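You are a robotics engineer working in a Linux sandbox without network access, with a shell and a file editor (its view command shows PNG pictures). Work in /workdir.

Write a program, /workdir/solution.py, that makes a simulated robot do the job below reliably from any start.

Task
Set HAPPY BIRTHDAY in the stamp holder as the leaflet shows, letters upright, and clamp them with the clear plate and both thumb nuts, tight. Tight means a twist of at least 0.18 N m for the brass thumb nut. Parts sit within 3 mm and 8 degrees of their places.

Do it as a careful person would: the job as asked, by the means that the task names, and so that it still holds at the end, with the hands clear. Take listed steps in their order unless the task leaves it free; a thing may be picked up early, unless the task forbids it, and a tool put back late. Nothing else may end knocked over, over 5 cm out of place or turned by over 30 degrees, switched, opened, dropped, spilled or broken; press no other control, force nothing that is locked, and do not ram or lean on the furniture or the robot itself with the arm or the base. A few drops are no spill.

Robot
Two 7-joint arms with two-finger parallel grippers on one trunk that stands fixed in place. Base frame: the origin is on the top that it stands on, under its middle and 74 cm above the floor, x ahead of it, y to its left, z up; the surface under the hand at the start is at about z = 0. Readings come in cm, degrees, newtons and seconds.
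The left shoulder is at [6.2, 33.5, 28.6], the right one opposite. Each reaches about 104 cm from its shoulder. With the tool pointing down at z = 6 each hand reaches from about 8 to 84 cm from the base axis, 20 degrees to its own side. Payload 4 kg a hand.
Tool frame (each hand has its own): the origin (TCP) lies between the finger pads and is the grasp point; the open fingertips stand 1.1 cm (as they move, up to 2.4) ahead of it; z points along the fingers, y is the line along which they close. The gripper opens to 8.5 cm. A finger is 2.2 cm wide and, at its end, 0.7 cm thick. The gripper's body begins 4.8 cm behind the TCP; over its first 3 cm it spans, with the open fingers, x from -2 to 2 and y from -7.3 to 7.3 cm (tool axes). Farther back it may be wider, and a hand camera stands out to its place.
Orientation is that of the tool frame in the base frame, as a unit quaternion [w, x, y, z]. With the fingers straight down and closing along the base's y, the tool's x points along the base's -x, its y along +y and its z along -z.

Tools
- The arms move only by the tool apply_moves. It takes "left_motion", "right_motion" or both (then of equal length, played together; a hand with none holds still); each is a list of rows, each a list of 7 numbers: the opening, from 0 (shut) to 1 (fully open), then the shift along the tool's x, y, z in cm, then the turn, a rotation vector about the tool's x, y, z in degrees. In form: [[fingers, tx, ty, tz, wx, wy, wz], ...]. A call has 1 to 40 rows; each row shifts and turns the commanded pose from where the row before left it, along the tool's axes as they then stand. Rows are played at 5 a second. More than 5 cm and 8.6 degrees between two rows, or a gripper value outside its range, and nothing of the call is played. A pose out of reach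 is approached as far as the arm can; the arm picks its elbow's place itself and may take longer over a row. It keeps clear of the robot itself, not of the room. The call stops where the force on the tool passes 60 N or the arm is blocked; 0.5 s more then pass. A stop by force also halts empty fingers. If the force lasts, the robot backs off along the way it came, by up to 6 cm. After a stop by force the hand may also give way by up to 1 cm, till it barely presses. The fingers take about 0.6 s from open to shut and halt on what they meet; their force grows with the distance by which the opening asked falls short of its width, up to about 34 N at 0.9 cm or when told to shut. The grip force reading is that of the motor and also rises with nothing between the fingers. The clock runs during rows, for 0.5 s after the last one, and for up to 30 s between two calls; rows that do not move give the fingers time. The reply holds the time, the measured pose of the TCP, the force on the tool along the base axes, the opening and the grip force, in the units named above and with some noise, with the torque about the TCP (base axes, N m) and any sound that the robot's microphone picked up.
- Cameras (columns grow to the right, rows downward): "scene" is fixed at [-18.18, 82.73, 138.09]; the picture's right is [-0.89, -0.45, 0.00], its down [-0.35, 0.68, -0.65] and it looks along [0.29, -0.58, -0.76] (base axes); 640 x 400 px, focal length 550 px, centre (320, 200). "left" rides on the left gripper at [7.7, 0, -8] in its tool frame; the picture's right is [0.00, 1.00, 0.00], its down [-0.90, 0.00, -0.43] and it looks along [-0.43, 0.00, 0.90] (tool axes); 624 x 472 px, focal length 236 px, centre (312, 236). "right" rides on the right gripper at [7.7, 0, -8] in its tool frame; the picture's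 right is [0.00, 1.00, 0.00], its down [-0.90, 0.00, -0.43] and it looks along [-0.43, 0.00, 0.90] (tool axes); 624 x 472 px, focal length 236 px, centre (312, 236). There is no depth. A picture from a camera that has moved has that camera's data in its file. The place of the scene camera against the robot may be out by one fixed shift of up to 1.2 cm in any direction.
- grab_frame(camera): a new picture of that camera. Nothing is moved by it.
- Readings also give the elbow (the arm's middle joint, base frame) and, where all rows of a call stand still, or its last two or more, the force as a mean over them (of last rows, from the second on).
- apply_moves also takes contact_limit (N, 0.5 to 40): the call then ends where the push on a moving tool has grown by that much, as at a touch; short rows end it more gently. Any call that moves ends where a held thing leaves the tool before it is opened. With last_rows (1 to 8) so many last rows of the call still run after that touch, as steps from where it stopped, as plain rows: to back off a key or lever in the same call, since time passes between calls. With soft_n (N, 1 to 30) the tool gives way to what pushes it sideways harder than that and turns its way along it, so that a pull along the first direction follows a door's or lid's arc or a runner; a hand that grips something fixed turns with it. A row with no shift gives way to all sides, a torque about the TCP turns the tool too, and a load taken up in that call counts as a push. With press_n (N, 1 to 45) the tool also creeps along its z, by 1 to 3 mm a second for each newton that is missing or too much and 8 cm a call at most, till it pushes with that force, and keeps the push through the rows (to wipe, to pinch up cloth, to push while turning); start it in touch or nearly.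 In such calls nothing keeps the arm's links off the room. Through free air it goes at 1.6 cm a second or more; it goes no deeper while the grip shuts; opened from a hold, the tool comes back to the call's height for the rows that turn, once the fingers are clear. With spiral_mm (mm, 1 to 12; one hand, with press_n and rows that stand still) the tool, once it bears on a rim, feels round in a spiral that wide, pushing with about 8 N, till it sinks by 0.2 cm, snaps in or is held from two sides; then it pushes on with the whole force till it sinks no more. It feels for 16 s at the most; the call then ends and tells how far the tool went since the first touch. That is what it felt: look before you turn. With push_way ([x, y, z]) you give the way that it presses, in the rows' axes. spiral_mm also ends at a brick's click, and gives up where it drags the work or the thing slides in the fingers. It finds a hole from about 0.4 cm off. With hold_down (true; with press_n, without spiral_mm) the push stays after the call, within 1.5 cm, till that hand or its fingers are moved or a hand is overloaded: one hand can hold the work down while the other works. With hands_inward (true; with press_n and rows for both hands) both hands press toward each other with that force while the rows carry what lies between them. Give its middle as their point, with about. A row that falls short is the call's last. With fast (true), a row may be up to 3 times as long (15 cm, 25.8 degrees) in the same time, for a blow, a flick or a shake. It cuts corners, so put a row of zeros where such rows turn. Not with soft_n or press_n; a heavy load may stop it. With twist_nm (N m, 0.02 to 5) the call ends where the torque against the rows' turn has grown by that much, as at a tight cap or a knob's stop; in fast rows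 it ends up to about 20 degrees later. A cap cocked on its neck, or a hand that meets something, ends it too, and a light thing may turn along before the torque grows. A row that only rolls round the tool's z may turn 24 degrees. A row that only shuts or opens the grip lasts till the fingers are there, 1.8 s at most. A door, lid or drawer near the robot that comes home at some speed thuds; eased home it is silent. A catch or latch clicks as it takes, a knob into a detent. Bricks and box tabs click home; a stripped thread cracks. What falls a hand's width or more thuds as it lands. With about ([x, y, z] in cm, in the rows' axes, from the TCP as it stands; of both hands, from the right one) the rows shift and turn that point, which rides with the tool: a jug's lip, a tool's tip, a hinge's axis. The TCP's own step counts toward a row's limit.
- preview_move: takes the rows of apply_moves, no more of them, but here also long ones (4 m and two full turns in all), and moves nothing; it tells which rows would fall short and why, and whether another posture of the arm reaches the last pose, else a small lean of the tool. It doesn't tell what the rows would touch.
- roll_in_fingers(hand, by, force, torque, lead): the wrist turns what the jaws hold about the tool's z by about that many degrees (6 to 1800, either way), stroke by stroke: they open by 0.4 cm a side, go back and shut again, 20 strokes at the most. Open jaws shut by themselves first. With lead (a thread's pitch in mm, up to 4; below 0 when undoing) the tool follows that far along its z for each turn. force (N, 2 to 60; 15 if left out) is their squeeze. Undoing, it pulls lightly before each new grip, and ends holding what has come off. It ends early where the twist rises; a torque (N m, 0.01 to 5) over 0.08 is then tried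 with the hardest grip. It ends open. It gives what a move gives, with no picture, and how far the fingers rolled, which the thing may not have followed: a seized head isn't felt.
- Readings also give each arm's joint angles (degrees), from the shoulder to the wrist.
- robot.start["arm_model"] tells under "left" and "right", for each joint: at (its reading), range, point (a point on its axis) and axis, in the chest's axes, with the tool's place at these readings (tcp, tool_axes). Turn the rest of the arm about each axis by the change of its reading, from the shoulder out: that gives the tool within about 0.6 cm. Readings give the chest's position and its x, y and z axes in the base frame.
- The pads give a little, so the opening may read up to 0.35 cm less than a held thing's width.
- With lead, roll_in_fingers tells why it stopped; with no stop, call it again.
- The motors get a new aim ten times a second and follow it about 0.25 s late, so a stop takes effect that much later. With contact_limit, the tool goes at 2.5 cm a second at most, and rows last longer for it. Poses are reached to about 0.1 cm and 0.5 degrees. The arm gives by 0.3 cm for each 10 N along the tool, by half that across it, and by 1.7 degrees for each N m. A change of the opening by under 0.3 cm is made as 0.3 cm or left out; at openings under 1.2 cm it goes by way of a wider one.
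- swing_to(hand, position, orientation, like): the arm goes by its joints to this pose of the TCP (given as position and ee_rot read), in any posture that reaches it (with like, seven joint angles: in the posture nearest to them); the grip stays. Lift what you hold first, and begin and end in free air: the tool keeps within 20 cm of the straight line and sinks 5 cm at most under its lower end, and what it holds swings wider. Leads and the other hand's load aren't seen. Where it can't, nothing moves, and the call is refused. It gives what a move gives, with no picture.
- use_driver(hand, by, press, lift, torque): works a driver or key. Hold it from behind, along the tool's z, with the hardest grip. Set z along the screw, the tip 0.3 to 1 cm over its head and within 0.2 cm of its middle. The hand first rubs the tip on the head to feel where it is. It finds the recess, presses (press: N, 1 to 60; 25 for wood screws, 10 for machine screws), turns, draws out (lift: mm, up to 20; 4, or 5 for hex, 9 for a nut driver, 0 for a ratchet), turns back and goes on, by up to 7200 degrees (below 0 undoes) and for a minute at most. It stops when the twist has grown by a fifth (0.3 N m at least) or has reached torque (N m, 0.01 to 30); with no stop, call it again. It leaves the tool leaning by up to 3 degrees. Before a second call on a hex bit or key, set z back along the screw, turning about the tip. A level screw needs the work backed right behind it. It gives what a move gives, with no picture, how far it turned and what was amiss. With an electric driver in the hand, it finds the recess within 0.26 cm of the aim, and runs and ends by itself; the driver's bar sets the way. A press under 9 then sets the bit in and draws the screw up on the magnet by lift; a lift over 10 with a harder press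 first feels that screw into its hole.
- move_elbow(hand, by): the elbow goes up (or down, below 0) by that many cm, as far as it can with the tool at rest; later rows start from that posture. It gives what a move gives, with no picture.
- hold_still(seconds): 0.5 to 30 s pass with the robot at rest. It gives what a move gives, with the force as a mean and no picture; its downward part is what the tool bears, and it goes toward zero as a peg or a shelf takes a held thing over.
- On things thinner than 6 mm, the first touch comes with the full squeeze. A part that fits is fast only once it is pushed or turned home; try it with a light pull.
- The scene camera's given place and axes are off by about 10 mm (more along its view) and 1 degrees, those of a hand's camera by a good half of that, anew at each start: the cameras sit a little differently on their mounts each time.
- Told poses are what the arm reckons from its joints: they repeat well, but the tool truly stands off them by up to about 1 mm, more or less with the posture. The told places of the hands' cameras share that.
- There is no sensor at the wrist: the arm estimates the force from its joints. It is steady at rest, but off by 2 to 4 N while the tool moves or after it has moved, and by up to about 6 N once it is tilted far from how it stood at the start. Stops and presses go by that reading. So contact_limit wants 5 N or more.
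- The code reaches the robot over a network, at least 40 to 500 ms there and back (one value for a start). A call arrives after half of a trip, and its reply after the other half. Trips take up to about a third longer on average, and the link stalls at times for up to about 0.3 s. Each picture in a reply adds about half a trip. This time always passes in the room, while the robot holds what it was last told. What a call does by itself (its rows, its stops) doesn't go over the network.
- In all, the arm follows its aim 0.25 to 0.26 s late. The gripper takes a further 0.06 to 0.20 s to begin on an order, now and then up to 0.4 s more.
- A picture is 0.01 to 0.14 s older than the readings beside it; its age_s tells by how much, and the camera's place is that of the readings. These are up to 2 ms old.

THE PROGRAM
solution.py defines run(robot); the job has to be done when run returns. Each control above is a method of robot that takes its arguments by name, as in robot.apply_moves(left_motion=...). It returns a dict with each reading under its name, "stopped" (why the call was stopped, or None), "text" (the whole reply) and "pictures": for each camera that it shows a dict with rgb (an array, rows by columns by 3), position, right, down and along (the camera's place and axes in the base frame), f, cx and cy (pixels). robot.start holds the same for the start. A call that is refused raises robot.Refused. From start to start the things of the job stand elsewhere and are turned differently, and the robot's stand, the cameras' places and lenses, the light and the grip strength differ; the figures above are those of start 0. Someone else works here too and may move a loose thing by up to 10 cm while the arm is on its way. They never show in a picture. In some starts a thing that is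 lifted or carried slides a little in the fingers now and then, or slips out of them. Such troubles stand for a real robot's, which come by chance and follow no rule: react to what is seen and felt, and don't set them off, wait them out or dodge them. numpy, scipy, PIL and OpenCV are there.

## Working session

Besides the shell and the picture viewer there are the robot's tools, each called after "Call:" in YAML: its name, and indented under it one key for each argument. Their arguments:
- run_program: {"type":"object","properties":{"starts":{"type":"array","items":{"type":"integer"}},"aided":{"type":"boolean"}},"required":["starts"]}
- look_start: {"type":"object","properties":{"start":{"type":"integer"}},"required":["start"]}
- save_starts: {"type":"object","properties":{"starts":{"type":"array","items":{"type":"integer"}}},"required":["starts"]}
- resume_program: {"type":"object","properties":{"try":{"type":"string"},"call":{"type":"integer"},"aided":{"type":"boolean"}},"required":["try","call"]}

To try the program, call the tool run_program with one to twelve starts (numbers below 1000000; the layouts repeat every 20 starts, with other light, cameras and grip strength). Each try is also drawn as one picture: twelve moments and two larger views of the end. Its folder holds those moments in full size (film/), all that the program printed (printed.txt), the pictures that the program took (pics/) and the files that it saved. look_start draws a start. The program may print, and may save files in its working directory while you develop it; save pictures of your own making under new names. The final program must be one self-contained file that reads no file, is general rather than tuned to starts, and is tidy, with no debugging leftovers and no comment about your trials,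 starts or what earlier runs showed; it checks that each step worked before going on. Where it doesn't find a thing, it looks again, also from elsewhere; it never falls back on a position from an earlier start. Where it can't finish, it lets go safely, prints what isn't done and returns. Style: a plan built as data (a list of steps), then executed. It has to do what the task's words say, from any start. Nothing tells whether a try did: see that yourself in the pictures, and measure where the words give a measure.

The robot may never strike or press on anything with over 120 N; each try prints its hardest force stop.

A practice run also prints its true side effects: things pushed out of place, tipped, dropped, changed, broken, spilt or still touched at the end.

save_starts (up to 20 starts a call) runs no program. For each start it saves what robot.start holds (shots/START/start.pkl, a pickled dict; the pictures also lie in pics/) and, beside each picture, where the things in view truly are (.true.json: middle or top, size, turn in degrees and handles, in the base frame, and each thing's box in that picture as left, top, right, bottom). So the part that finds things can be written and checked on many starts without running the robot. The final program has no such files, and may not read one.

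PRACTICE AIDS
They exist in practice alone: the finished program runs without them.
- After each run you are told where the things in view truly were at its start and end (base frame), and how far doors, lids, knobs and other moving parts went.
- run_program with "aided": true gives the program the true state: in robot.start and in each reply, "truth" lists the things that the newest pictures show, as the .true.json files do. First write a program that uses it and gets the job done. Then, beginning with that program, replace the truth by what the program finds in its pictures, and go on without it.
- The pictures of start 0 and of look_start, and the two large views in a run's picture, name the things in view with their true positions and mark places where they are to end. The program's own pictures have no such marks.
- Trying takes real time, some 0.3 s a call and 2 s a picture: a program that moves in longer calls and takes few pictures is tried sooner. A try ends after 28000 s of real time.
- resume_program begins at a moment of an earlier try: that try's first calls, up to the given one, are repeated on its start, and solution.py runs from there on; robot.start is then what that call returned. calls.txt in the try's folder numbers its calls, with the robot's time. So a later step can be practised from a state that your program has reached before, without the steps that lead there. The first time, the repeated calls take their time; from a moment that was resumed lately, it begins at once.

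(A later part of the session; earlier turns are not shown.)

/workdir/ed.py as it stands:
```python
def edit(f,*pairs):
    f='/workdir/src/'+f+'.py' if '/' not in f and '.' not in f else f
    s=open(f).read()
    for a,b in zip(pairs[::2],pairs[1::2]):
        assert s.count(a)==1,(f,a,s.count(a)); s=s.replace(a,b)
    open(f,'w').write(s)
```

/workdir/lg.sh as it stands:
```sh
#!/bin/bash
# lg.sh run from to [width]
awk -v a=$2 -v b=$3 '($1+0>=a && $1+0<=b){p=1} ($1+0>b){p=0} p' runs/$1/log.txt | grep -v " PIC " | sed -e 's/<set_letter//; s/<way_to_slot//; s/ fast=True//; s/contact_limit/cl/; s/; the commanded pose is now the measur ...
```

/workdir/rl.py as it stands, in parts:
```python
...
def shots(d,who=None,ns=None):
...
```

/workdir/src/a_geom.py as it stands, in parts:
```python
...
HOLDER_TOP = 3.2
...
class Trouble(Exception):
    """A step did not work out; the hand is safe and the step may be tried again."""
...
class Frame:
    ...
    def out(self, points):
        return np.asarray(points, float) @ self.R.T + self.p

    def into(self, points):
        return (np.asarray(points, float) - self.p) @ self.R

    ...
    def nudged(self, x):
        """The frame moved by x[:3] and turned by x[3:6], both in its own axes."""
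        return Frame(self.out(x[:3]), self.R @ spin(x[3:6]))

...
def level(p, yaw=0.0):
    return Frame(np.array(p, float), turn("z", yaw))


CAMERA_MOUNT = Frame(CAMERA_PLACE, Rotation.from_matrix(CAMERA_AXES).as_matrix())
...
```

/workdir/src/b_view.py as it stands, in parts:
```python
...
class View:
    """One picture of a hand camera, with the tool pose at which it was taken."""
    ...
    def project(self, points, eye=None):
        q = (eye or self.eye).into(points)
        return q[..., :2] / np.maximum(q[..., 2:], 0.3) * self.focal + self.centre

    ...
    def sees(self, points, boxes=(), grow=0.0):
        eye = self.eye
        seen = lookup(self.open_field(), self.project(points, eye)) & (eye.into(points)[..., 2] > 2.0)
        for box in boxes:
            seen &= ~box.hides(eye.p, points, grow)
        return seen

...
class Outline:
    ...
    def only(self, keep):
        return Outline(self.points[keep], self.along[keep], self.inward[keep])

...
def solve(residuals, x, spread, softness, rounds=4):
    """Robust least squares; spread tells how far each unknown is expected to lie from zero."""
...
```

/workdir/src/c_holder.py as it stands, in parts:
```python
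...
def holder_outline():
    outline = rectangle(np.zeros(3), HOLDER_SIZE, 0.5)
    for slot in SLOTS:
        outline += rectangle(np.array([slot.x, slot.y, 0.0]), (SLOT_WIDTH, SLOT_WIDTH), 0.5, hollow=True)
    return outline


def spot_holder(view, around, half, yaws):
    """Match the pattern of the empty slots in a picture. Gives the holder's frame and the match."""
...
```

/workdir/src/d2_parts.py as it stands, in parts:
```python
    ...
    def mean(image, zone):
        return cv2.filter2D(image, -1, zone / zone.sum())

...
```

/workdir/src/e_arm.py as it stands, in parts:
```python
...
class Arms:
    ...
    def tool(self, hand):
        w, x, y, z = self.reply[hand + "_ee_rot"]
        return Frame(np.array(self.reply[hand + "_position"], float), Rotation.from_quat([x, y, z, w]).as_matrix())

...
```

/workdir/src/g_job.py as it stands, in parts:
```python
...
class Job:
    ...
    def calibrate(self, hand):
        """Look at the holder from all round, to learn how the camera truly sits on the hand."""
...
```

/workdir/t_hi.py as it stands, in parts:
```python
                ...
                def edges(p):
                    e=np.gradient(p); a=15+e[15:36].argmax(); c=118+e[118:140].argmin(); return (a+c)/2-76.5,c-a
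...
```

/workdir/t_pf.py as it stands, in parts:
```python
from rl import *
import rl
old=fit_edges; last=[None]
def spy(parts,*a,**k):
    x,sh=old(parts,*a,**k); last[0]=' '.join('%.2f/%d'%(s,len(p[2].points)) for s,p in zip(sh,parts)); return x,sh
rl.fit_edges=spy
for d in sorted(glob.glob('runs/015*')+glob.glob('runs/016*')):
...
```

```bash
cd /workdir && cat src/e_arm.py | sed -n 1,231p
```

```text
# ---------------------------------------------------------------- the arms

JOINT_STEP = 10.5                                  # up to this much a row, the arm turns its joints as little as it can
BRISK = dict(stride=8.0, swing=15.0, fast=True)


class Arms:
    """Both arms: where they are told to be, and the calls that move them."""

    def __init__(self, robot):
        self.robot, self.reply = robot, robot.start
        self.model = {hand: {key: np.array(value) for key, value in robot.start["arm_model"][hand].items()}
                      for hand in HANDS}
        self.chest = Frame(np.array(robot.start["chest position"], float))
        self.shoulder = {hand: self.chest.out(self.model[hand]["point"][1]) for hand in HANDS}
        self.sense = {hand: np.sign(self.model[hand]["axis"][[0, 6], 2]) for hand in HANDS}
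        self.elbow_bound = self.shoulder["right"][1] - 8.0          # the least y that an elbow may have
        self.opening = {hand: self.gap(hand) for hand in HANDS}
        self.mount = {hand: CAMERA_MOUNT for hand in HANDS}
        self.aim = {hand: self.here(hand) for hand in HANDS}

    # ---- readings

    def tool(self, hand):
        w, x, y, z = self.reply[hand + "_ee_rot"]
        return Frame(np.array(self.reply[hand + "_position"], float), Rotation.from_quat([x, y, z, w]).as_matrix())

    def joints(self, hand):
        return np.array(self.reply[hand + "_joint angles"], float)

    def gap(self, hand):
        return self.reply[hand + "_finger_gap"]

    def here(self, hand):
        """The measured pose; the last joint settles the yaw's number of whole turns."""
        tool = self.tool(hand)
        return Aim.of(tool, azimuth(self.reach(hand, tool)) + self.sense[hand][1] * self.joints(hand)[6])

    def look(self, hand):
        return View(hand, self.robot.grab_frame(camera=hand)["pictures"][hand], self.gap(hand), self.mount[hand])

    def note(self, hand, reply, goal=None):
        """Take in a reply, and tell whether the goal was reached. The commanded pose is
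        only known by reckoning, so it is drawn toward the measured one."""
        self.reply = reply
        here = self.aim[hand] = self.here(hand)
        if goal is None or reply["stopped"] or here.differs(goal, 0.7, 2.5):
            return False
        self.aim[hand] = goal.toward(here, np.clip(np.linalg.norm(here.p - goal.p) / 0.2, 0.3, 1.0))
        return True

    # ---- postures

    def reach(self, hand, tool):
        """From the shoulder to the wrist."""
        return tool.p - WRIST_TO_TCP * tool.R[:, 2] - self.shoulder[hand]

    def aim_for(self, hand, tool):
        """A tool frame as the aim that twists the wrist least."""
        return Aim.of(tool, azimuth(self.reach(hand, tool)) + 25 * SIDE[hand])

    def strain(self, hand, aim):
        """How near a pose brings the arm to its limits, with the elbow on top: 0 is at ease, 1 is at an end.
        A twist that would make the arm swing its elbow outward is allowed less."""
        tool = aim.frame
        reach = self.reach(hand, tool)
        length = np.linalg.norm(reach)
        if not 24.8 < length < 72.0:
            return 9.0
        along = (length ** 2 + UPPER_ARM ** 2 - FOREARM ** 2) / (2 * length)
        elbow = unit(reach) * along + unit(square_to(UP, reach)) * np.sqrt(UPPER_ARM ** 2 - along ** 2)
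        bend = angle_between(reach - elbow, tool.R[:, 2])
        plain = aim.yaw - azimuth(reach)
        twist = SIDE[hand] * (plain + wrap(azimuth(tool.R.T @ (reach - elbow)) - plain))
        elbow, wrist = self.shoulder[hand] + elbow, self.shoulder[hand] + reach
        links = np.array([elbow, (elbow + wrist) / 2, wrist, (wrist + tool.p) / 2])[:, None, :2]
        body = np.linalg.norm(links - [self.chest.p[:2], self.shoulder[OTHER[hand]][:2]], axis=2).min()
        slant = np.clip(-aim.lean - 20, 0, 20) / 20              # a hand that leans far back can't avoid much twist
        return max(0.0, (twist - 105 - 18 * slant) / 60, (-twist - 90 - 48 * slant) / 35,
                   (bend - 95) / 20, (30 - bend) / 22,
                   (29 - length) / 4.2, (length - 66) / 6, (self.elbow_bound + 6 - elbow[1]) / 6, (19 - body) / 5,
                   (8 - wrist[0]) / 8)

    def skeleton(self, hand, joints):
        """The tool's frame at some joint angles, and a point on each joint's axis and its direction."""
        model, moved, points, axes = self.model[hand], self.chest, [], []
        for point, axis, change in zip(model["point"], unit(model["axis"]), joints - model["at"]):
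            points.append(moved.out(point))
            axes.append(moved.R @ axis)
            R = spin(axis * change)
            moved = moved @ Frame(point - R @ point, R)
        return moved @ Frame(model["tcp"], model["tool_axes"].T), np.array(points), np.array(axes)

    def nearest_joints(self, hand, joints, goal):
        """The joint angles that bring the tool to a frame close by."""
        for _ in range(2):
            tool, points, axes = self.skeleton(hand, joints)
            miss = np.r_[(goal.p - tool.p) / 100, Rotation.from_matrix(goal.R @ tool.R.T).as_rotvec()]
            jacobian = np.vstack([np.cross(axes, tool.p - points).T / 100, axes.T])
            joints = joints + np.clip(np.degrees(np.linalg.lstsq(jacobian, miss, rcond=1e-3)[0]), -12, 12)
        return joints

    def elbow(self, hand, joints):
        """The elbow's place, and how far it has swung from the top about the line from shoulder to wrist."""
        _, shoulder, _, elbow, _, wrist, _ = self.skeleton(hand, joints)[1]
        return elbow, angle_between(square_to(elbow - shoulder, wrist - shoulder), square_to(UP, wrist - shoulder))

    def strays(self, hand, joints):
        """Whether a posture is one that raising the elbow should mend."""
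        place, swung = self.elbow(hand, joints)
        return (place[1] < self.elbow_bound or swung > 40 or abs(joints[2]) > 62
                or swung > 12 and (abs(joints[5]) > 108 or np.abs(joints[[0, 4, 6]]).max() > 150))

    def raise_elbow(self, hand):
        """Bring the elbow back on top. An arm that is bent over backward is swung round, if it is high up."""
        aim, joints = self.aim[hand], self.joints(hand)
        try:
            if joints[1] < 0 and abs(joints[2]) > 45 and aim.p[2] > 22:
                outward = azimuth(self.reach(hand, aim.frame))
                first, last = self.sense[hand] * (outward, aim.yaw - outward)
                self.note(hand, self.robot.swing_to(
                    hand=hand, position=self.reply[hand + "_position"], orientation=self.reply[hand + "_ee_rot"],
                    like=np.array([first, 15, 0, joints[3], 0, joints[5], last]).tolist()))
            elif self.elbow(hand, joints)[1] > 3 or abs(joints[2]) > 25:
                self.note(hand, self.robot.move_elbow(hand=hand, by=15), aim)
        except self.robot.Refused:
            pass

    # ---- moves

    def foresee(self, hand, path, stride, swing):
        """The poses of the rows that lead along a path, and the joint angles that the arm will have at each."""
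        aims, postures, joints = [], [], self.joints(hand)
        for start, end in zip([self.aim[hand], *path], path):
            track = [joints]
            shares = np.linspace(0, 1, 3 * step_count(start, end, stride, swing) + 1)
            for share in shares[1:]:
                joints = self.nearest_joints(hand, joints, start.toward(end, share).frame)
                track.append(joints)
            clock = np.r_[0, np.cumsum(np.maximum(np.abs(np.diff(track, axis=0)).max(1) / JOINT_STEP, 1 / 3))]
            for share in np.interp(np.linspace(0, clock[-1], int(np.ceil(clock[-1] - 1e-6)) + 1)[1:], clock, shares):
                aims.append(start.toward(end, share))
                postures.append(track[np.abs(shares - share).argmin()])
        return aims, postures

    def motion(self, hand, aims):
        """The rows from the commanded pose through the aims, as an argument for a call."""
        rows, opening = [], float(np.clip(self.opening[hand] / FULL_GAP, 0, 1))
        for before, after in zip([self.aim[hand], *aims], aims):
            step = before.frame.inverse() @ after.frame
            rows.append([opening, *step.p.tolist(), *Rotation.from_matrix(step.R).as_rotvec(degrees=True).tolist()])
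        return {hand + "_motion": rows}

    def can_follow(self, hand, path):
        try:
            reply = self.robot.preview_move(**self.motion(hand, list(steps_along([self.aim[hand], *path], 40, 60))))
        except self.robot.Refused:
            return False
        return "fall short" not in reply["text"]

    def move(self, hand, *path, gap=None, stride=4.8, swing=8.3, **options):
        """Follow a path, and raise the elbow wherever it would stray. Tells whether the hand got to the end."""
        self.opening[hand] = self.opening[hand] if gap is None else gap
        raised = False
        while path:
            aims, postures = self.foresee(hand, path, stride, swing)
            count = next((k for k, joints in enumerate(postures[:40]) if self.strays(hand, joints)), 40)
            if count < 40 and not raised:
                self.raise_elbow(hand)
                raised = True
                continue
            count = max(count, 3)
            elbows = [self.elbow(hand, joints)[0][1] for joints in [self.joints(hand), *postures[:count]]]
            if min(elbows) < min(elbows[0] - 0.5, self.elbow_bound - 1.5):
                raise Trouble(f"the {hand} elbow would come too near the wall")
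            reply = self.robot.apply_moves(**self.motion(hand, aims[:count]), **options)
            if not self.note(hand, reply, aims[:count][-1]):
                return False
            path, raised = aims[count:], False
        return True

    def go(self, hand, *path, **options):
        """Follow a path through free air."""
        if not self.move(hand, *path, **options):
            raise Trouble(f"the {hand} hand did not get where it was sent: {self.reply['stopped'] or 'it fell short'}")

    def grip(self, hand, gap):
        self.opening[hand] = gap
        self.reply = self.robot.apply_moves(**{hand + "_motion": [[gap / FULL_GAP, 0, 0, 0, 0, 0, 0]]})
        return self.gap(hand)

    def feel(self, hand, width):
        """Press straight down lightly and feel round in a spiral of some width for the way in."""
        rows = {hand + "_motion": [[self.opening[hand] / FULL_GAP, 0, 0, 0, 0, 0, 0]] * 3}
        down = (-self.tool(hand).R[2]).tolist()
        self.note(hand, self.robot.apply_moves(**rows, press_n=8, spiral_mm=10 * width, push_way=down))

    def screw(self, hand, angle):
        """Turn the nut between the fingers down its thread. Gives the angle made, and whether the twist rose."""
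        self.note(hand, self.robot.roll_in_fingers(hand=hand, by=angle, lead=10 * THREAD_LEAD, torque=SNUG))
        self.opening[hand] = self.gap(hand)
        return self.reply["fingers rolled"], "rose to the torque" in self.reply["text"]

    def wring(self, hand, angle):
        """Turn the nut between the fingers with the hardest grip, and let go. When it stands, the pads ride over
        its corners and their gap swings. Gives the twist that it bore then, or 0 if it turned all the way."""
        start, twists = self.aim[hand], []
        gaps = [self.grip(hand, 0.0)]
        for turned in np.arange(8.0, angle, 8.0):
            self.go(hand, Aim(self.aim[hand].p, start.yaw - turned), stride=2.0, swing=5.0)
            gaps.append(self.gap(hand))
            twists.append(self.reply[hand + "_moment"][2])
            stands = np.abs(np.diff(gaps[-10:])).sum() > 0.6
            if stands:
                break
        self.grip(hand, NUT_GAP)
        return (max(twists[-9:]) - self.reply[hand + "_moment"][2]) * stands


def step_count(start, end, stride, swing):
    angle = np.hypot(end.yaw - start.yaw, end.lean - start.lean) + abs(end.roll - start.roll)
    return int(np.ceil(max(1, np.linalg.norm(end.p - start.p) / stride - 1e-6, angle / swing - 1e-6)))


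def steps_along(path, stride, swing):
    """Poses along a path, after its first one, no farther apart than a stride and a swing."""
    for start, end in zip(path, path[1:]):
        count = step_count(start, end, stride, swing)
        yield from (start.toward(end, (k + 1) / count) for k in range(count))
```

```bash
cd /workdir && cat src/c_holder.py && grep -l "edges do not fit" runs/*/printed.txt && ./lg.sh 023_start6002 15 70 200
```

```text
# ---------------------------------------------------------------- the holder and the cameras' mounts

@dataclass(frozen=True)
class Slot:
    letter: str
    x: float
    y: float


SLOTS = [Slot(letter, x, ((len(text) - 1) / 2 - k) * SLOT_PITCH)
         for text, x in LINES for k, letter in enumerate(text)]


def holder_outline():
    outline = rectangle(np.zeros(3), HOLDER_SIZE, 0.5)
    for slot in SLOTS:
        outline += rectangle(np.array([slot.x, slot.y, 0.0]), (SLOT_WIDTH, SLOT_WIDTH), 0.5, hollow=True)
    return outline


def spot_holder(view, around, half, yaws):
    """Match the pattern of the empty slots in a picture. Gives the holder's frame and the match."""
    scale, reach = 6, 13.0

    def contrast(image):
        return cv2.GaussianBlur(image, (0, 0), 0.2 * scale) - cv2.GaussianBlur(image, (0, 0), 1.2 * scale)

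    flat, seen = view.patch(np.log(view.rgb[..., 2] + 20), level(around), np.add(half, reach), scale)
    flat = contrast(flat) * cv2.erode(seen.astype(np.float32), np.ones((7, 7)))
    ticks = reach - (np.arange(int(2 * reach * scale)) + 0.5) / scale
    grid = np.stack(np.meshgrid(ticks, ticks, indexing="ij"), -1)
    best = (-1.0, None)
    for yaw in yaws:
        q = grid @ turn("z", yaw)[:2, :2]
        pattern = (np.abs(q) < np.array(HOLDER_SIZE[:2]) / 2).all(-1).astype(np.float32) * 0.7
        for slot in SLOTS:
            pattern[(np.abs(q - (slot.x, slot.y)) < SLOT_WIDTH / 2).all(-1)] = -0.3
        _, score, _, (column, row) = cv2.minMaxLoc(cv2.matchTemplate(flat, contrast(pattern), cv2.TM_CCORR_NORMED))
        if score > best[0]:
            best = (score, level(np.add(around, (half[0] - row / scale, half[1] - column / scale, 0)), yaw))
    return best[1], best[0]


def calibrate(views, holder):
    """Find how a camera truly sits on its hand, and the holder, from pictures taken all round it."""
    marks = np.array([(x, y, 0.0) for x in (-2, 2) for y in (-6, 0, 6)])
    sightings = []
    for view in views:
        frame, score = spot_holder(view, holder.p, (3, 3), holder.yaw + np.arange(-4, 4.1, 1.0))
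        if score > 0.3:
            sightings.append((view, view.project(frame.out(marks))))
    if len(sightings) < 4:
        raise Trouble("the holder is not seen from enough sides")
    nominal = level((*holder.p[:2], HOLDER_TOP), holder.yaw)

    def unpack(x):
        return CAMERA_MOUNT.nudged(x[:6]), nominal.nudged(np.r_[x[6:9], 0, 0, x[9]])

    def residuals(x):
        mount, frame = unpack(x)
        return np.concatenate([(v.project(frame.out(marks), v.tool @ mount) - pixels).ravel() / 3
                               for v, pixels in sightings])

    spread = np.array([0.6, 0.6, 1.0] + [1.0] * 3 + [3, 3, 0.3, 5])
    rough = solve(residuals, np.zeros(10), spread, 1.0, rounds=8)
    mount, frame = unpack(rough)
    outline, parts = holder_outline(), []
    for view, _ in sightings:
        view.mount = mount
        parts.append((view, view.rgb[..., 2], outline.only(view.sees(frame.out(outline.points))), True))

    def place(x, k):
        mount, frame = unpack(rough + x[:10])
        return frame, parts[k][0].tool.nudged(x[10 + 6 * k:16 + 6 * k]) @ mount

    x, shares = fit_edges(parts, place, [*spread, *([0.015] * 3 + [0.03] * 3) * len(parts)], (4, 3, 2, 1.5, 1.5))
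    if shares.mean() < 0.5:
        raise Trouble("the holder's edges do not fit the pictures")
    return unpack(rough + x[:10])


def refit_holder(view, holder, others):
    """The holder as one near picture shows it, which takes up the arm's small errors there; or None."""
    outline = holder_outline()
    points = holder.out(outline.points)
    keep = view.sees(points, others, 0.08) & (np.linalg.norm(points - view.eye.p, axis=1) < 26)

    def place(x, _):
        return holder.nudged(np.r_[x[:3], 0, 0, x[3]]), view.eye

    x, shares = fit_edges([(view, view.rgb[..., 2], outline.only(keep), True)], place,
                          (0.2, 0.2, 0.02, 0.5), (3, 2, 1.5))
    return place(x, 0)[0] if keep.sum() > 25 and shares[0] > 0.5 else None
runs/019_start3017/printed.txt
runs/023_start6002/printed.txt
16 t23.4 mv travel<calibrate left=13 -> [24.66, 4.41, 14.24] y-25.2 l-22.1 r-0.1 g8.51 F [-0.4, 0.5, -0.5] M0.14  J 86 12 18 137 38 19 -78
19 t27.2 mv travel<calibrate left=9 -> [24.85, 1.39, 14.18] y34.9 l-0.1 r0.1 g8.51 F [0.5, 1.4, -0.9] M0.14  J 72 21 16 116 -8 44 -85
== look over the left half of the board try 0 after call 20 cpu 1
22 t32.9 mv travel<survey left=16 -> [38.92, 7.2, 16.24] y-90.2 l0.1 r0.1 g8.51 F [-0.8, 1.8, 0.3] M0.12  J 28 25 -13 104 7 51 45
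25 t36.2 mv travel<survey left=5 -> [38.89, 16.08, 16.25] y-90.2 l0.0 r0.2 g8.51 F [-0.9, 0.8, 0.3] M0.05  J 17 20 -13 113 6 48 57
28 t39.4 mv travel<survey left=5 -> [38.85, 25.03, 16.26] y-90.2 l0.1 r0.1 g8.51 F [0.1, 0.8, 0.4] M0.04  J 6 16 -10 119 4 46 73
31 t42.5 mv travel<survey left=5 -> [38.79, 34.14, 16.21] y-89.7 l-0.1 r0.1 g8.51 F [1.3, 0.3, -0.6] M0.14  J -8 15 -7 120 2 45 89
34 t45.7 mv travel<survey left=5 -> [38.73, 43.16, 16.23] y-78.6 l0.0 r-0.2 g8.51 F [0.1, 0.4, -0.9] M0.07  J -19 16 -2 118 1 46 95
== set the right camera right try 0 after call 35 cpu 2
36 t48.1 mv park<calibrate left=4 -> [43.76, 41.07, 16.22] y-70.2 l0.0 r-0.2 g8.51 F [-0.6, 1.8, 0.0] M-0.04  J -13 21 -1 110 0 49 82
38 t51.0 mv travel<calibrate right=8 -> [29.2, 1.08, 15.16] y140.0 l0.3 r0.1 g8.51 F [-0.5, -2.2, -0.3] M-0.08  J 33 29 -33 106 20 51 65
41 t54.3 mv travel<calibrate right=7 -> [26.93, 3.0, 12.73] y100.0 l-0.1 r0.2 g8.51 F [0.7, -0.2, 1.3] M-0.12  J 44 30 -21 107 14 46 27
44 t57.9 mv travel<calibrate right=8 -> [26.97, 5.02, 17.19] y90.0 l18.1 r0.0 g8.51 F [0.7, -1.4, 0.9] M-0.31  J 57 38 -16 84 16 78 13
47 t61.4 mv travel<calibrate right=8 -> [24.4, 1.61, 14.24] y29.7 l21.7 r0.0 g8.51 F [0.1, -0.5, -0.5] M-0.23  J 52 36 -4 93 -7 71 -23
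50 t65.3 mv travel<calibrate right=10 -> [24.31, 4.56, 14.22] y-30.1 l0.0 r0.1 g8.51 F [0.2, -1.4, 0.7] M-0.09  J 74 26 14 107 -8 48 -86
!! [35] set the right camera right the holder's edges do not fit the pictures
-- trouble
== set the right camera right try 1 after call 51 cpu 3
53 t71.4 mv travel<calibrate right=18 -> [29.24, 1.08, 15.28] y139.9 l0.1 r-0.1 g8.51 F [0.1, -0.8, 0.4] M-0.26  J 35 28 -29 106 17 51 68
56 t74.9 mv travel<calibrate right=7 -> [27.0, 2.96, 12.75] y99.8 l0.2 r0.0 g8.51 F [0.3, 0.1, 1.7] M-0.03  J 47 29 -18 107 12 46 28
59 t78.4 mv travel<calibrate right=8 -> [27.0, 5.06, 17.25] y89.8 l17.9 r-0.2 g8.51 F [1.6, -1.4, 1.5] M-0.28  J 58 37 -13 84 14 77 15
62 t81.9 mv travel<calibrate right=8 -> [24.42, 1.59, 14.27] y29.9 l22.2 r-0.0 g8.51 F [1.3, -0.3, 0.3] M-0.07  J 52 36 -3 92 -8 72 -22
65 t85.8 mv travel<calibrate right=10 -> [24.32, 4.52, 14.32] y-30.2 l0.2 r0.2 g8.51 F [1.2, -1.5, -0.1] M-0.01  J 74 26 15 107 -9 48 -85
!! [51] set the right camera right the holder's edges do not fit the pictures
-- trouble
== set the right camera right try 2 after call 66 cpu 4
68 t92.0 mv travel<calibrate right=18 -> [29.24, 1.11, 15.21] y139.8 l-0.1 r0.1 g8.51 F [1.0, -0.7, 0.9] M-0.24  J 36 28 -27 106 16 51 69
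```

```bash
cd /workdir && cat src/b_view.py
```

```text
# ---------------------------------------------------------------- pictures

class View:
    """One picture of a hand camera, with the tool pose at which it was taken."""

    def __init__(self, hand, picture, gap, mount=CAMERA_MOUNT):
        self.hand, self.gap, self.mount = hand, gap, mount
        self.rgb = cv2.GaussianBlur(picture["rgb"].astype(np.float32), (0, 0), 0.5)
        self.grey = picture["rgb"].mean(2).astype(np.float32)
        self.focal = picture["f"]
        self.centre = np.array([picture["cx"], picture["cy"]]) - 0.5
        axes = np.column_stack([picture["right"], picture["down"], picture["along"]])
        told = Frame(np.array(picture["position"], float), Rotation.from_matrix(axes).as_matrix())
        self.tool = told @ CAMERA_MOUNT.inverse()
        self.fields = {}           # the open field for each mount that has been assumed

    @property
    def eye(self):
        return self.tool @ self.mount

    def project(self, points, eye=None):
        q = (eye or self.eye).into(points)
        return q[..., :2] / np.maximum(q[..., 2:], 0.3) * self.focal + self.centre

    def rays(self, pixels):
        flat = (np.asarray(pixels, float) - self.centre) / self.focal
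        return unit(np.concatenate([flat, np.ones(flat.shape[:-1] + (1,))], -1) @ self.eye.R.T)

    def hit(self, pixels, z):
        rays, eye = self.rays(pixels), self.eye.p
        return eye + rays * (z - eye[2]) / np.minimum(rays[..., 2:], -1e-3)

    def fineness(self, point):
        """Pixels to a cm of a level face at the point."""
        eye, ray = self.eye, unit(point - self.eye.p)
        return self.focal / max(eye.into(point)[2], 1.0) * np.sqrt(max(-ray[2], 0) / max(ray @ eye.R[:, 2], 0.1))

    def faces(self, point):
        """Whether a level face at the point is seen steeply and finely enough to be measured."""
        return unit(self.eye.p - point)[2] > 0.62 and self.fineness(point) > 8

    def cover(self, boxes, grow=0.0):
        """The pixels that the boxes cover."""
        mask, eye = np.zeros(self.rgb.shape[:2], np.uint8), self.eye
        for box in boxes:
            corners = box.corners(grow)
            if eye.into(corners)[:, 2].max() > 1.0:
                hull = cv2.convexHull(np.round(self.project(corners, eye) * 8).astype(np.int32))
                cv2.fillConvexPoly(mask, hull, 1, shift=3)
        return mask > 0

    def open_field(self):
        """The pixels that show the room and not the robot's own fingers."""
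        if self.mount not in self.fields:
            grow = 0.5 if self.mount is CAMERA_MOUNT else 0.06
            free = ~self.cover([Box(self.tool @ b.frame, b.half) for b in finger_boxes(self.gap)], grow)
            free[:2], free[-2:], free[:, :2], free[:, -2:] = False, False, False, False
            self.fields[self.mount] = free
        return self.fields[self.mount]

    def sees(self, points, boxes=(), grow=0.0):
        eye = self.eye
        seen = lookup(self.open_field(), self.project(points, eye)) & (eye.into(points)[..., 2] > 2.0)
        for box in boxes:
            seen &= ~box.hides(eye.p, points, grow)
        return seen

    def patch(self, image, frame, half, scale):
        """The image laid flat onto a frame's x-y plane, x up and y to the left, and what of it is seen."""
        xs, ys = ((np.arange(int(round(2 * h * scale)))[::-1] + 0.5) / scale - h for h in half)
        grid = frame.out(np.stack([*np.meshgrid(xs, ys, indexing="ij"), np.zeros((len(xs), len(ys)))], -1))
        pixels = self.project(grid).astype(np.float32)
        flat = cv2.remap(image, pixels, None, cv2.INTER_LINEAR, borderMode=cv2.BORDER_REPLICATE)
        return flat, lookup(self.open_field(), pixels)


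def lookup(image, pixels):
    """The values at the nearest pixels; the border stands in for what lies outside."""
    columns = np.clip(np.rint(pixels[..., 0]), 0, image.shape[1] - 1).astype(int)
    rows = np.clip(np.rint(pixels[..., 1]), 0, image.shape[0] - 1).astype(int)
    return image[rows, columns]


def ratio(view, a, b):
    """How much stronger one colour channel is than another, whatever the brightness."""
    return np.log((view.rgb[..., a] + 10) / (view.rgb[..., b] + 10))


def peaks(score, least, size):
    return zip(*np.nonzero((score > least) & (score == cv2.dilate(score, np.ones((size, size))))))


def sample(image, pixels):
    return map_coordinates(image, [pixels[..., 1], pixels[..., 0]], order=1, mode="nearest")


@dataclass
class Outline:
    """Points on a thing's edges, with the edges' directions and the ways toward their inner side."""
    points: np.ndarray
    along: np.ndarray
    inward: np.ndarray

    def __add__(self, other):
        return Outline(*(np.concatenate([a, b]) for a, b in zip(vars(self).values(), vars(other).values())))

    def only(self, keep):
        return Outline(self.points[keep], self.along[keep], self.inward[keep])

    def placed(self, frame):
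        return Outline(frame.out(self.points), self.along @ frame.R.T, self.inward @ frame.R.T)


def rectangle(centre, size, spacing, hollow=False):
    rows = []
    for axis, sign in itertools.product((0, 1), (1, -1)):
        normal, along, reach = np.eye(3)[axis] * sign, np.eye(3)[1 - axis], size[1 - axis] / 2 - 0.25
        for t in np.linspace(-reach, reach, max(2, int(2 * reach / spacing) + 1)):
            rows.append((centre + normal * size[axis] / 2 + along * t, along, normal if hollow else -normal))
    return Outline(*(np.array(column) for column in zip(*rows)))


def circle(centre, radius, count, hollow=False):
    a = np.arange(count) * 2 * np.pi / count
    out = np.column_stack([np.cos(a), np.sin(a), 0 * a])
    return Outline(centre + radius * out, np.cross(UP, out), out if hollow else -out)


def find_edges(view, image, outline, reach, signed=True, eye=None):
    """Search across each outline point for the steepest step, which if signed rises inward.
    Gives the pixels found, the search directions and the steps' heights."""
    start = view.project(outline.points, eye)
    along = unit(view.project(outline.points + 0.01 * outline.along, eye) - start)
    across = np.column_stack([-along[:, 1], along[:, 0]])
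    inward = view.project(outline.points + 0.01 * outline.inward, eye) - start
    across *= np.where((across * inward).sum(1) < 0, -1, 1)[:, None]
    offsets = np.arange(-reach - 1.0, reach + 1.01, 0.5)
    line = start[:, None] + across[:, None] * offsets[:, None]
    strip = line[None] + np.array([-1, 0, 1])[:, None, None, None] * along[:, None]
    planes = [image] if image.ndim == 2 else [image[..., k] for k in range(image.shape[2])]
    profile = np.stack([sample(plane, strip).mean(0) for plane in planes])
    steps = profile[..., 2:] - profile[..., :-2]
    steps = steps[0] if signed else np.linalg.norm(steps, axis=0)
    best, index = steps[:, 1:-1].argmax(1) + 1, np.arange(len(start))
    before, peak, after = (steps[index, best + k] for k in (-1, 0, 1))
    shift = np.clip(0.5 * (before - after) / np.minimum(before - 2 * peak + after, -1e-6), -1, 1)
    peak = np.where((peak >= before) & (peak >= after), peak, 0.0)
    return start + across * (offsets[best + 1] + 0.5 * shift)[:, None], across, peak


def solve(residuals, x, spread, softness, rounds=4):
    """Robust least squares; spread tells how far each unknown is expected to lie from zero."""
    x, spread = np.array(x, float), np.asarray(spread, float)
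    for _ in range(rounds):
        r = residuals(x)
        J = np.column_stack([(residuals(x + step) - r) / 1e-4 for step in np.eye(len(x)) * 1e-4])
        weight = 1 / (1 + (r / softness) ** 2) / 0.5 ** 2
        x -= np.linalg.solve(J.T @ (J * weight[:, None]) + np.diag(spread ** -2),
                             J.T @ (weight * r) + x / spread ** 2)
    return x


def fit_edges(parts, place, spread, reaches, floor=3.0):
    """Fit outlines to pictures. parts holds (view, image, outline, signed); place(x, k) gives the
    thing's frame and the camera's frame for part k. Edges may seem a little fatter or thinner
    than they are, which is fitted as well. Gives x and, for each part, the share of points on an edge."""
    x, shares = np.zeros(len(spread) + 1), np.zeros(len(parts))
    used = [(k, *part) for k, part in enumerate(parts) if len(part[2].points)]
    for reach in reaches if used else ():
        found = []
        for k, view, image, outline, signed in used:
            frame, eye = place(x[:-1], k)
            pixels, across, height = find_edges(view, image, outline.placed(frame), reach, signed, eye)
            keep = height > floor
            found.append((k, view, outline.points[keep], pixels[keep], across[keep]))

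        def residuals(y):
            gaps = []
            for k, view, points, pixels, across in found:
                frame, eye = place(y[:-1], k)
                gaps.append(((view.project(frame.out(points), eye) - pixels) * across).sum(1) - y[-1])
            return gaps

        x = solve(lambda y: np.concatenate(residuals(y)), x, [*spread, 0.3], max(0.5, reach / 4), rounds=3)
        for (k, _, _, outline, _), gaps in zip(used, residuals(x)):
            shares[k] = np.sum(np.abs(gaps) < 0.8) / len(outline.points)
    return x[:-1], shares
```

```bash
cd /workdir && grep "edges do not" runs/019_start3017/printed.txt; cat > t_cal2.py <<'EOF'
from rl import *
import builtins
def shares_of(views, holder):
    got={}
    global fit_edges
    orig=fit_edges
    def spy(*a,**k):
        r=orig(*a,**k); got['s']=r[1]; got['x']=r[0]; return r
    fit_edges=spy
    try: res=calibrate(views,holder)
    except Trouble as t: res=None
    fit_edges=orig
    return res,got
if __name__=='__main__':
  for d in sys.argv[1:]:
    S=[s for s in shots(d,'calibrate')]
    groups=[S[k:k+5] for k in range(0,len(S),5)]
    for g in groups:
        views=[View(s.view.hand,s.pic,s.view.gap) for s in g]
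        res,got=shares_of(views,g[0].bench.holder)
        print(d,g[0].view.hand,[s.n for s in g][:1],got['s'].round(2),got['s'].mean().round(2), None if res is None else (res[0].p.round(2),res[1].p.round(2),round(res[1].yaw,2)),flush=True)
EOF
python3 t_cal2.py 023_start6002 019_start3017 023_start6003 023_start6004 023_start6007 023_start6008 023_start6010
```

```text
[35] set the right camera right: the holder's edges do not fit the picturesTraceback (most recent call last):
  File "/workdir/t_cal2.py", line 21, in <module>
    print(d,g[0].view.hand,[s.n for s in g][:1],got['s'].round(2),got['s'].mean().round(2), None if res is None else (res[0].p.round(2),res[1].p.round(2),round(res[1].yaw,2)),flush=True)
                                                ~~~^^^^^
KeyError: 's'
```

```bash
cd /workdir && sed -i "s/print(d,g\[0\].view.hand,\[s.n for s in g\]\[:1\],got\['s'\].round(2),got\['s'\].mean().round(2),/print(d,[s.view.hand[0]+str(s.n) for s in g],got.get('s',np.zeros(1)).round(2),got.get('s',np.zeros(1)).mean().round(2),/" t_cal2.py && python3 - <<'EOF'
import re
s=open('/workdir/t_cal2.py').read()
s=s.replace("groups=[S[k:k+5] for k in range(0,len(S),5)]","""S=[s for s in S if 'find_holder' not in s.who]
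    groups=[]
    for s in S:
        if groups and groups[-1][-1].view.hand==s.view.hand and len(groups[-1])<5: groups[-1].append(s)
        else: groups.append([s])""")
open('/workdir/t_cal2.py','w').write(s)
EOF
python3 t_cal2.py 023_start6002 019_start3017 023_start6003 023_start6004 023_start6007 023_start6008 023_start6010
```

```text
023_start6002 ['l8', 'l11', 'l14', 'l17', 'l20'] [0.] 0.0 (array([ 7.89, -0.01, -7.89]), array([26.98,  3.05,  3.24]), 0.27)
023_start6002 ['r39', 'r42', 'r45', 'r48', 'r51'] [0.] 0.0 None
023_start6002 ['r54', 'r57', 'r60', 'r63', 'r66'] [0.] 0.0 None
023_start6002 ['r69', 'r72', 'r75', 'r78', 'r81'] [0.] 0.0 (array([ 7.48,  0.01, -6.12]), array([26.94,  2.99,  3.19]), 0.03)
019_start3017 ['l8', 'l11', 'l14', 'l17', 'l20'] [0.] 0.0 (array([ 8.3 ,  0.44, -9.14]), array([32.  , -6.98,  3.21]), 0.15)
019_start3017 ['r39', 'r42', 'r45', 'r48', 'r51'] [0.] 0.0 None
019_start3017 ['r54', 'r57', 'r60', 'r63', 'r66'] [0.] 0.0 (array([ 7.01,  0.36, -5.94]), array([32.09, -6.85,  3.03]), 0.48)
023_start6003 ['l8', 'l11', 'l14', 'l17', 'l20'] [0.] 0.0 (array([ 7.62,  0.56, -7.52]), array([21.98,  8.02,  3.21]), -0.0)
023_start6003 ['r39', 'r42', 'r45', 'r48'] [0.] 0.0 (array([ 8.02, -0.1 , -8.41]), array([21.92,  8.03,  3.18]), 0.18)
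023_start6004 ['l8', 'l11', 'l14', 'l17', 'l20'] [0.] 0.0 (array([ 7.35,  0.48, -7.64]), array([21.98, -1.99,  3.24]), -0.02)
023_start6004 ['r39', 'r42', 'r45', 'r48', 'r51'] [0.] 0.0 (array([ 7.34, -0.01, -8.38]), array([21.93, -1.99,  3.16]), 0.04)
023_start6007 ['l8', 'l11', 'l14', 'l17', 'l20'] [0.] 0.0 (array([ 7.69,  0.56, -8.1 ]), array([22.03, -2.01,  3.2 ]), 0.05)
023_start6007 ['r39', 'r42', 'r45', 'r48', 'r51'] [0.] 0.0 (array([ 7.97,  0.5 , -8.81]), array([22.05, -2.06,  3.25]), 0.11)
023_start6008 ['l8', 'l11', 'l14', 'l17', 'l20'] [0.] 0.0 (array([ 7.47, -0.22, -8.31]), array([22.05,  3.  ,  3.26]), 0.12)
023_start6008 ['r39', 'r42', 'r45', 'r48', 'r51'] [0.] 0.0 (array([ 7.25,  0.87, -6.94]), array([22.01,  2.92,  3.14]), -0.28)
023_start6010 ['l8', 'l11', 'l14', 'l17', 'l20'] [0.] 0.0 (array([ 7.27,  0.48, -7.91]), array([27.04,  2.95,  3.25]), -0.07)
023_start6010 ['r39', 'r42', 'r45', 'r48', 'r51'] [0.] 0.0 (array([ 8.11,  0.54, -8.99]), array([26.95,  3.  ,  3.25]), 0.06)
```

```bash
cd /workdir && python3 - <<'EOF'
s=open('/workdir/t_cal2.py').read()
s=s.replace("    global fit_edges\n    orig=fit_edges","    import rl\n    orig=rl.fit_edges").replace("    fit_edges=spy","    rl.fit_edges=spy").replace("    fit_edges=orig","    rl.fit_edges=orig")
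open('/workdir/t_cal2.py','w').write(s)
EOF
python3 t_cal2.py 023_start6002 019_start3017 023_start6008 023_start6010
```

```text
023_start6002 ['l8', 'l11', 'l14', 'l17', 'l20'] [0.95 0.97 0.99 0.94 0.96] 0.96 (array([ 7.89, -0.01, -7.89]), array([26.98,  3.05,  3.24]), 0.27)
023_start6002 ['r39', 'r42', 'r45', 'r48', 'r51'] [0.38 0.29 0.32 0.16 0.24] 0.28 None
023_start6002 ['r54', 'r57', 'r60', 'r63', 'r66'] [0.36 0.29 0.39 0.24 0.41] 0.34 None
023_start6002 ['r69', 'r72', 'r75', 'r78', 'r81'] [0.68 0.61 0.84 0.81 0.79] 0.74 (array([ 7.48,  0.01, -6.12]), array([26.94,  2.99,  3.19]), 0.03)
019_start3017 ['l8', 'l11', 'l14', 'l17', 'l20'] [0.96 0.99 0.99 0.95 0.96] 0.97 (array([ 8.3 ,  0.44, -9.14]), array([32.  , -6.98,  3.21]), 0.15)
019_start3017 ['r39', 'r42', 'r45', 'r48', 'r51'] [0.36 0.43 0.39 0.52 0.46] 0.43 None
019_start3017 ['r54', 'r57', 'r60', 'r63', 'r66'] [0.81 0.76 0.68 0.87 0.89] 0.8 (array([ 7.01,  0.36, -5.94]), array([32.09, -6.85,  3.03]), 0.48)
023_start6008 ['l8', 'l11', 'l14', 'l17', 'l20'] [0.96 0.99 1.   0.96 0.92] 0.97 (array([ 7.47, -0.22, -8.31]), array([22.05,  3.  ,  3.26]), 0.12)
023_start6008 ['r39', 'r42', 'r45', 'r48', 'r51'] [0.89 0.91 0.94 0.94 0.94] 0.92 (array([ 7.25,  0.87, -6.94]), array([22.01,  2.92,  3.14]), -0.28)
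023_start6010 ['l8', 'l11', 'l14', 'l17', 'l20'] [0.95 0.99 0.97 0.95 0.96] 0.96 (array([ 7.27,  0.48, -7.91]), array([27.04,  2.95,  3.25]), -0.07)
023_start6010 ['r39', 'r42', 'r45', 'r48', 'r51'] [0.89 0.91 0.93 0.97 0.94] 0.93 (array([ 8.11,  0.54, -8.99]), array([26.95,  3.  ,  3.25]), 0.06)
```

```bash
cd /workdir && cp -r src src_bak_0600 && python3 - <<'EOF'
from ed import edit
s=open('src/c_holder.py').read()
a=s.index("def calibrate(views, holder):"); b=s.index("def refit_holder")
new='''def calibrate(views, holder):
    """Find how a camera truly sits on its hand, and the holder, from pictures taken all round it:
    roughly from the pattern of the slots, then finely from their edges."""
    marks = np.array([(x, y, 0.0) for x in (-2, 2) for y in (-6, 0, 6)])
    nominal, outline = level((*holder.p[:2], HOLDER_TOP), holder.yaw), holder_outline()
    known, spread = np.zeros(10), np.array([0.6, 0.6, 1.2] + [1.0] * 3 + [3, 3, 0.3, 5])

    def unpack(x):
        return CAMERA_MOUNT.nudged(x[:6]), nominal.nudged(np.r_[x[6:9], 0, 0, x[9]])

    def residuals(x):
        mount, frame = unpack(x)
        return np.concatenate([(view.project(frame.out(marks), view.tool @ mount) - pixels).ravel() / 3
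                               for view, pixels in sightings])

    def place(x, k):
        mount, frame = unpack(known + x[:10])
        return frame, parts[k][0].tool.nudged(x[10 + 6 * k:16 + 6 * k]) @ mount

    for _ in range(4):                             # each round sees the holder at a truer scale
        matches = [(view, *spot_holder(view, holder.p, (3, 3), holder.yaw + np.arange(-4, 4.1, 1.0))) for view in views]
        sightings = [(view, view.project(frame.out(marks))) for view, frame, score in matches if score > 0.3]
        if len(sightings) < 3:
            break
        known = solve(residuals, known, spread, 1.0, rounds=8)
        parts = [(view, view.rgb[..., 2], outline.only(view.sees(holder.out(outline.points))), True)
                 for view, _ in sightings]
        x, shares = fit_edges(parts, place, [*spread, *([0.015] * 3 + [0.03] * 3) * len(parts)], (4, 3, 2, 1.5, 1.5))
        known += x[:10]
        mount, holder = unpack(known)
        if len(parts) > 3 and shares.mean() > 0.6 and np.linalg.norm(mount.p - views[0].mount.p) < 0.15:
            return mount, holder
        for view in views:
            view.mount = mount
    raise Trouble("the holder does not fit the pictures")


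'''
open('src/c_holder.py','w').write(s[:a]+new+s[b:])
EOF
time python3 t_cal2.py 023_start6002 019_start3017 023_start6008 023_start6010; grep -n "holder" runs/023_start6002/*.txt | head -5
```

```text
023_start6002 ['l8', 'l11', 'l14', 'l17', 'l20'] [0.95 0.97 0.99 0.94 0.96] 0.96 (array([ 7.89, -0.01, -7.89]), array([26.98,  3.05,  3.24]), 0.24)
023_start6002 ['r39', 'r42', 'r45', 'r48', 'r51'] [0.91 0.95 0.97 0.98 0.96] 0.95 (array([ 7.47,  0.02, -6.16]), array([26.94,  2.98,  3.22]), -0.1)
023_start6002 ['r54', 'r57', 'r60', 'r63', 'r66'] [0.89 0.94 0.96 0.99 0.97] 0.95 (array([ 7.46,  0.02, -6.18]), array([26.94,  2.99,  3.24]), -0.15)
023_start6002 ['r69', 'r72', 'r75', 'r78', 'r81'] [0.93 0.95 0.97 0.99 0.97] 0.96 (array([ 7.48,  0.01, -6.12]), array([26.94,  2.99,  3.2 ]), 0.02)
019_start3017 ['l8', 'l11', 'l14', 'l17', 'l20'] [0.96 0.99 0.99 0.95 0.96] 0.97 (array([ 8.31,  0.44, -9.14]), array([32.  , -6.98,  3.2 ]), 0.1)
019_start3017 ['r39', 'r42', 'r45', 'r48', 'r51'] [0.92 0.93 0.97 0.94 0.96] 0.94 (array([ 7.03,  0.33, -6.06]), array([32.08, -6.85,  3.17]), 0.65)
019_start3017 ['r54', 'r57', 'r60', 'r63', 'r66'] [0.94 0.96 0.97 0.96 0.96] 0.96 (array([ 7.03,  0.35, -5.99]), array([32.09, -6.85,  3.09]), 0.44)
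023_start6008 ['l8', 'l11', 'l14', 'l17', 'l20'] [0.96 0.99 1.   0.96 0.92] 0.97 (array([ 7.46, -0.23, -8.31]), array([22.05,  3.  ,  3.26]), 0.14)
023_start6008 ['r39', 'r42', 'r45', 'r48', 'r51'] [0.89 0.9  0.94 0.94 0.94] 0.92 (array([ 7.25,  0.87, -6.95]), array([22.01,  2.92,  3.15]), -0.26)
023_start6010 ['l8', 'l11', 'l14', 'l17', 'l20'] [0.95 0.99 0.97 0.95 0.96] 0.96 (array([ 7.27,  0.48, -7.91]), array([27.04,  2.95,  3.25]), -0.1)
023_start6010 ['r39', 'r42', 'r45', 'r48', 'r51'] [0.89 0.91 0.93 0.97 0.94] 0.93 (array([ 8.11,  0.55, -8.98]), array([26.95,  3.  ,  3.23]), 0.02)
runs/023_start6002/log.txt:1:== find the holder try 0 after call 0 cpu 0
runs/023_start6002/log.txt:2:1 t2.0 move_elbow raise_elbow<find_holder by=15 -> [48.94, -23.6, 32.24] y-179.9 l0.1 r0.0 g8.51 F [0.2, 1.2, 0.3] M-0.10  J -10 21 -33 81 12 81 157
runs/023_start6002/log.txt:3:2 t4.7 mv find_holder right=9 fast=True -> [39.94, -32.0, 20.93] y69.9 l-0.1 r0.3 g8.51 F [0.6, 1.3, -0.1] M0.24  J -9 12 -12 113 3 55 66
runs/023_start6002/log.txt:4:3 t6.9 mv find_holder left=6 fast=True -> [34.96, 2.04, 25.97] y-149.9 l-0.0 r0.1 g8.51 F [0.3, 1.0, -0.4] M0.07  J 25 21 -30 93 11 69 93
runs/023_start6002/log.txt:5:4 PIC left look<find_holder 1
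real	0m14.256s
user	0m21.053s
sys	0m0.096s
```

```bash
cd /workdir && nproc && cat > t_cal3.py <<'EOF'
from t_cal2 import *
import rl
from multiprocessing import Pool
M0=rl.CAMERA_MOUNT
def one(d):
    rng=np.random.default_rng(abs(hash(d))%1000); out=[]
    try: S=[s for s in shots(d,'calibrate') if 'find_holder' not in s.who]
    except Exception as e: return []
    groups=[]
    for s in S:
        if groups and groups[-1][-1].view.hand==s.view.hand and len(groups[-1])<5: groups[-1].append(s)
        else: groups.append([s])
    for g in groups:
        rl.CAMERA_MOUNT=M0
        views=[View(s.view.hand,s.pic,s.view.gap) for s in g]
        res,got=shares_of(views,g[0].bench.holder)
        if res is None: out.append(f'{d} FAIL nominal'); continue
        line=f'{d} {g[0].view.hand[0]} n{len(g)} {got["s"].mean():.2f} err {M0.into(res[0].p).round(1)}'
        for dz in (2.8,-2.8):
            rl.CAMERA_MOUNT=M0
            views=[View(s.view.hand,s.pic,s.view.gap) for s in g]
            rl.CAMERA_MOUNT=res[0].nudged(np.r_[rng.normal(0,0.5,2),dz,rng.normal(0,0.8,3)])
            for v in views: v.mount=rl.CAMERA_MOUNT
            r2,g2=shares_of(views,g[0].bench.holder)
            line+=' | FAIL' if r2 is None else ' | %.2f d%.2f'%(g2['s'].mean(),np.linalg.norm(r2[0].p-res[0].p))
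        out.append(line)
    return out
if __name__=='__main__':
    ds=[os.path.basename(d) for d in sorted(glob.glob('runs/0[12]*')) if os.path.exists(d+'/meta.pkl') and os.path.basename(d)[:3] in ('019','021','023')]
    with Pool(4) as p:
        for o in p.imap(one,ds):
            for l in o: print(l,flush=True)
EOF
OMP_NUM_THREADS=1 OPENBLAS_NUM_THREADS=1 timeout 570 python3 t_cal3.py
```

```text
2
019_start3000 l n5 0.98 err [-0.3 -0.1  0.2] | FAIL | 0.98 d0.00
019_start3000 r n5 0.96 err [0.2 0.2 0.3] | FAIL | 0.96 d0.00
019_start3001 l n4 0.96 err [-0.6 -0.   0.5] | FAIL | 0.96 d0.00
019_start3001 r n5 0.96 err [-0.2 -0.1  0.5] | FAIL | 0.96 d0.01
019_start3003 l n5 0.98 err [0.4 0.3 0.2] | FAIL | 0.98 d0.00
019_start3003 r n4 0.95 err [ 0.3  0.1 -0.3] | FAIL | 0.95 d0.01
019_start3006 l n5 0.96 err [-0.2  0.1 -0.2] | FAIL | 0.96 d0.00
019_start3006 r n5 0.95 err [0.3 0.1 0.6] | FAIL | 0.95 d0.00
019_start3009 l n5 0.97 err [0.3 0.1 0.4] | 0.97 d0.00 | 0.97 d0.00
019_start3009 r n5 0.94 err [ 0.   0.2 -0. ] | FAIL | 0.94 d0.00
019_start3011 l n5 0.98 err [-0.   0.5  0.2] | 0.98 d0.00 | 0.98 d0.00
019_start3011 r n5 0.95 err [ 0.1 -0.3 -0.8] | FAIL | 0.95 d0.00
019_start3017 l n5 0.97 err [ 0.4 -0.1 -1.3] | 0.97 d0.00 | 0.97 d0.00
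019_start3017 r n5 0.94 err [ 0.3 -0.2  2. ] | FAIL | 0.94 d0.00
019_start3017 r n5 0.96 err [ 0.3 -0.3  2.1] | FAIL | 0.96 d0.00
019_start3019 l n5 0.97 err [ 0.2 -0.3  0.2] | FAIL | 0.97 d0.00
019_start3019 r n5 0.96 err [0.7 0.2 0.5] | FAIL | 0.96 d0.00
021_start4002 l n5 0.94 err [-0.1 -0.  -0.3] | 0.94 d0.00 | 0.94 d0.00
021_start4002 r n5 0.92 err [-0.4 -0.   0.3] | 0.92 d0.00 | 0.92 d0.00
021_start4004 l n5 0.96 err [-0.1  0.5 -0.2] | 0.96 d0.00 | 0.96 d0.00
021_start4004 r n5 0.94 err [0.4 0.2 0.1] | FAIL | 0.94 d0.00
021_start4005 l n5 0.96 err [-0.5 -0.3 -0.2] | 0.96 d0.01 | 0.96 d0.00
021_start4005 r n5 0.94 err [ 0.3  0.  -0.2] | FAIL | 0.94 d0.00
021_start4007 l n5 0.96 err [-0.1 -0.3  0.8] | 0.96 d0.00 | 0.96 d0.00
021_start4007 r n5 0.91 err [ 0.5 -0.8  0.8] | FAIL | 0.91 d0.00
021_start4008 l n5 0.97 err [-0.5  0.1  1.5] | 0.97 d0.00 | 0.97 d0.00
021_start4008 r n5 0.96 err [ 0.1 -0.1 -0.1] | FAIL | 0.96 d0.01
021_start4010 l n5 0.95 err [0.8 0.4 0.6] | FAIL | 0.95 d0.00
021_start4010 r n5 0.92 err [-0.4 -0.7  0.1] | FAIL | 0.92 d0.00
021_start4012 l n5 0.96 err [ 0.3 -0.1  0.5] | 0.96 d0.00 | 0.96 d0.00
021_start4012 r n5 0.93 err [-0.3 -0.2  0.2] | FAIL | 0.93 d0.00
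021_start4013 l n5 0.97 err [ 0.2 -0.4  1. ] | FAIL | 0.97 d0.00
021_start4013 r n5 0.94 err [-0.1 -0.1 -0. ] | FAIL | 0.94 d0.00
021_start4014 l n5 0.97 err [ 0.5 -0.3  0.3] | 0.97 d0.00 | 0.97 d0.00
021_start4014 r n5 0.94 err [-0.4  0.   0.5] | 0.94 d0.00 | 0.94 d0.00
021_start4015 l n5 0.97 err [ 0.  -0.   0.1] | FAIL | 0.98 d0.01
021_start4015 r n5 0.96 err [ 0.3 -0.4 -0.2] | 0.96 d0.00 | 0.96 d0.00
021_start4016 l n5 0.97 err [ 0.4 -0.1 -0.7] | FAIL | 0.97 d0.00
021_start4016 r n5 0.94 err [ 0.1  0.3 -0.3] | FAIL | 0.94 d0.00
021_start4018 l n5 0.93 err [ 0.1  0.3 -0.8] | FAIL | 0.93 d0.00
021_start4018 r n5 0.93 err [-0.2 -0.1 -0. ] | FAIL | 0.93 d0.00
023_start6002 l n5 0.96 err [-0.  -0.2  0. ] | 0.96 d0.00 | 0.96 d0.00
023_start6002 r n5 0.95 err [ 0.  -0.6  1.8] | FAIL | 0.95 d0.00
023_start6002 r n5 0.95 err [ 0.  -0.6  1.7] | FAIL | 0.95 d0.01
023_start6002 r n5 0.96 err [ 0.  -0.6  1.8] | 0.96 d0.00 | 0.96 d0.00
023_start6003 l n5 0.97 err [ 0.6 -0.1  0.5] | 0.97 d0.00 | 0.97 d0.00
023_start6003 r n4 0.96 err [-0.1 -0.1 -0.5] | FAIL | 0.96 d0.00
023_start6004 l n5 0.97 err [0.5 0.2 0.5] | FAIL | 0.97 d0.00
023_start6004 r n5 0.94 err [-0.   0.5 -0.2] | FAIL | 0.94 d0.00
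023_start6007 l n5 0.97 err [ 0.6  0.1 -0.1] | 0.97 d0.00 | 0.97 d0.00
023_start6007 r n5 0.96 err [ 0.5  0.1 -0.9] | FAIL | 0.96 d0.00
023_start6008 l n5 0.97 err [-0.2  0.3 -0.2] | 0.97 d0.00 | 0.97 d0.00
023_start6008 r n5 0.92 err [ 0.9 -0.   1.1] | FAIL | 0.92 d0.00
023_start6010 l n5 0.96 err [0.5 0.4 0.3] | 0.96 d0.00 | 0.96 d0.00
023_start6010 r n5 0.93 err [ 0.6  0.1 -1.1] | 0.93 d0.00 | 0.93 d0.00
023_start6012 l n5 0.96 err [-0.2  0.   0.5] | 0.96 d0.00 | 0.96 d0.00
023_start6012 r n5 0.95 err [ 0.6  0.3 -0.3] | FAIL | 0.95 d0.00
023_start6016 l n5 0.96 err [-0.3 -0.4 -1.2] | 0.96 d0.00 | 0.96 d0.00
023_start6016 r n5 0.94 err [ 0.4  0.5 -0.8] | FAIL | 0.94 d0.00
```

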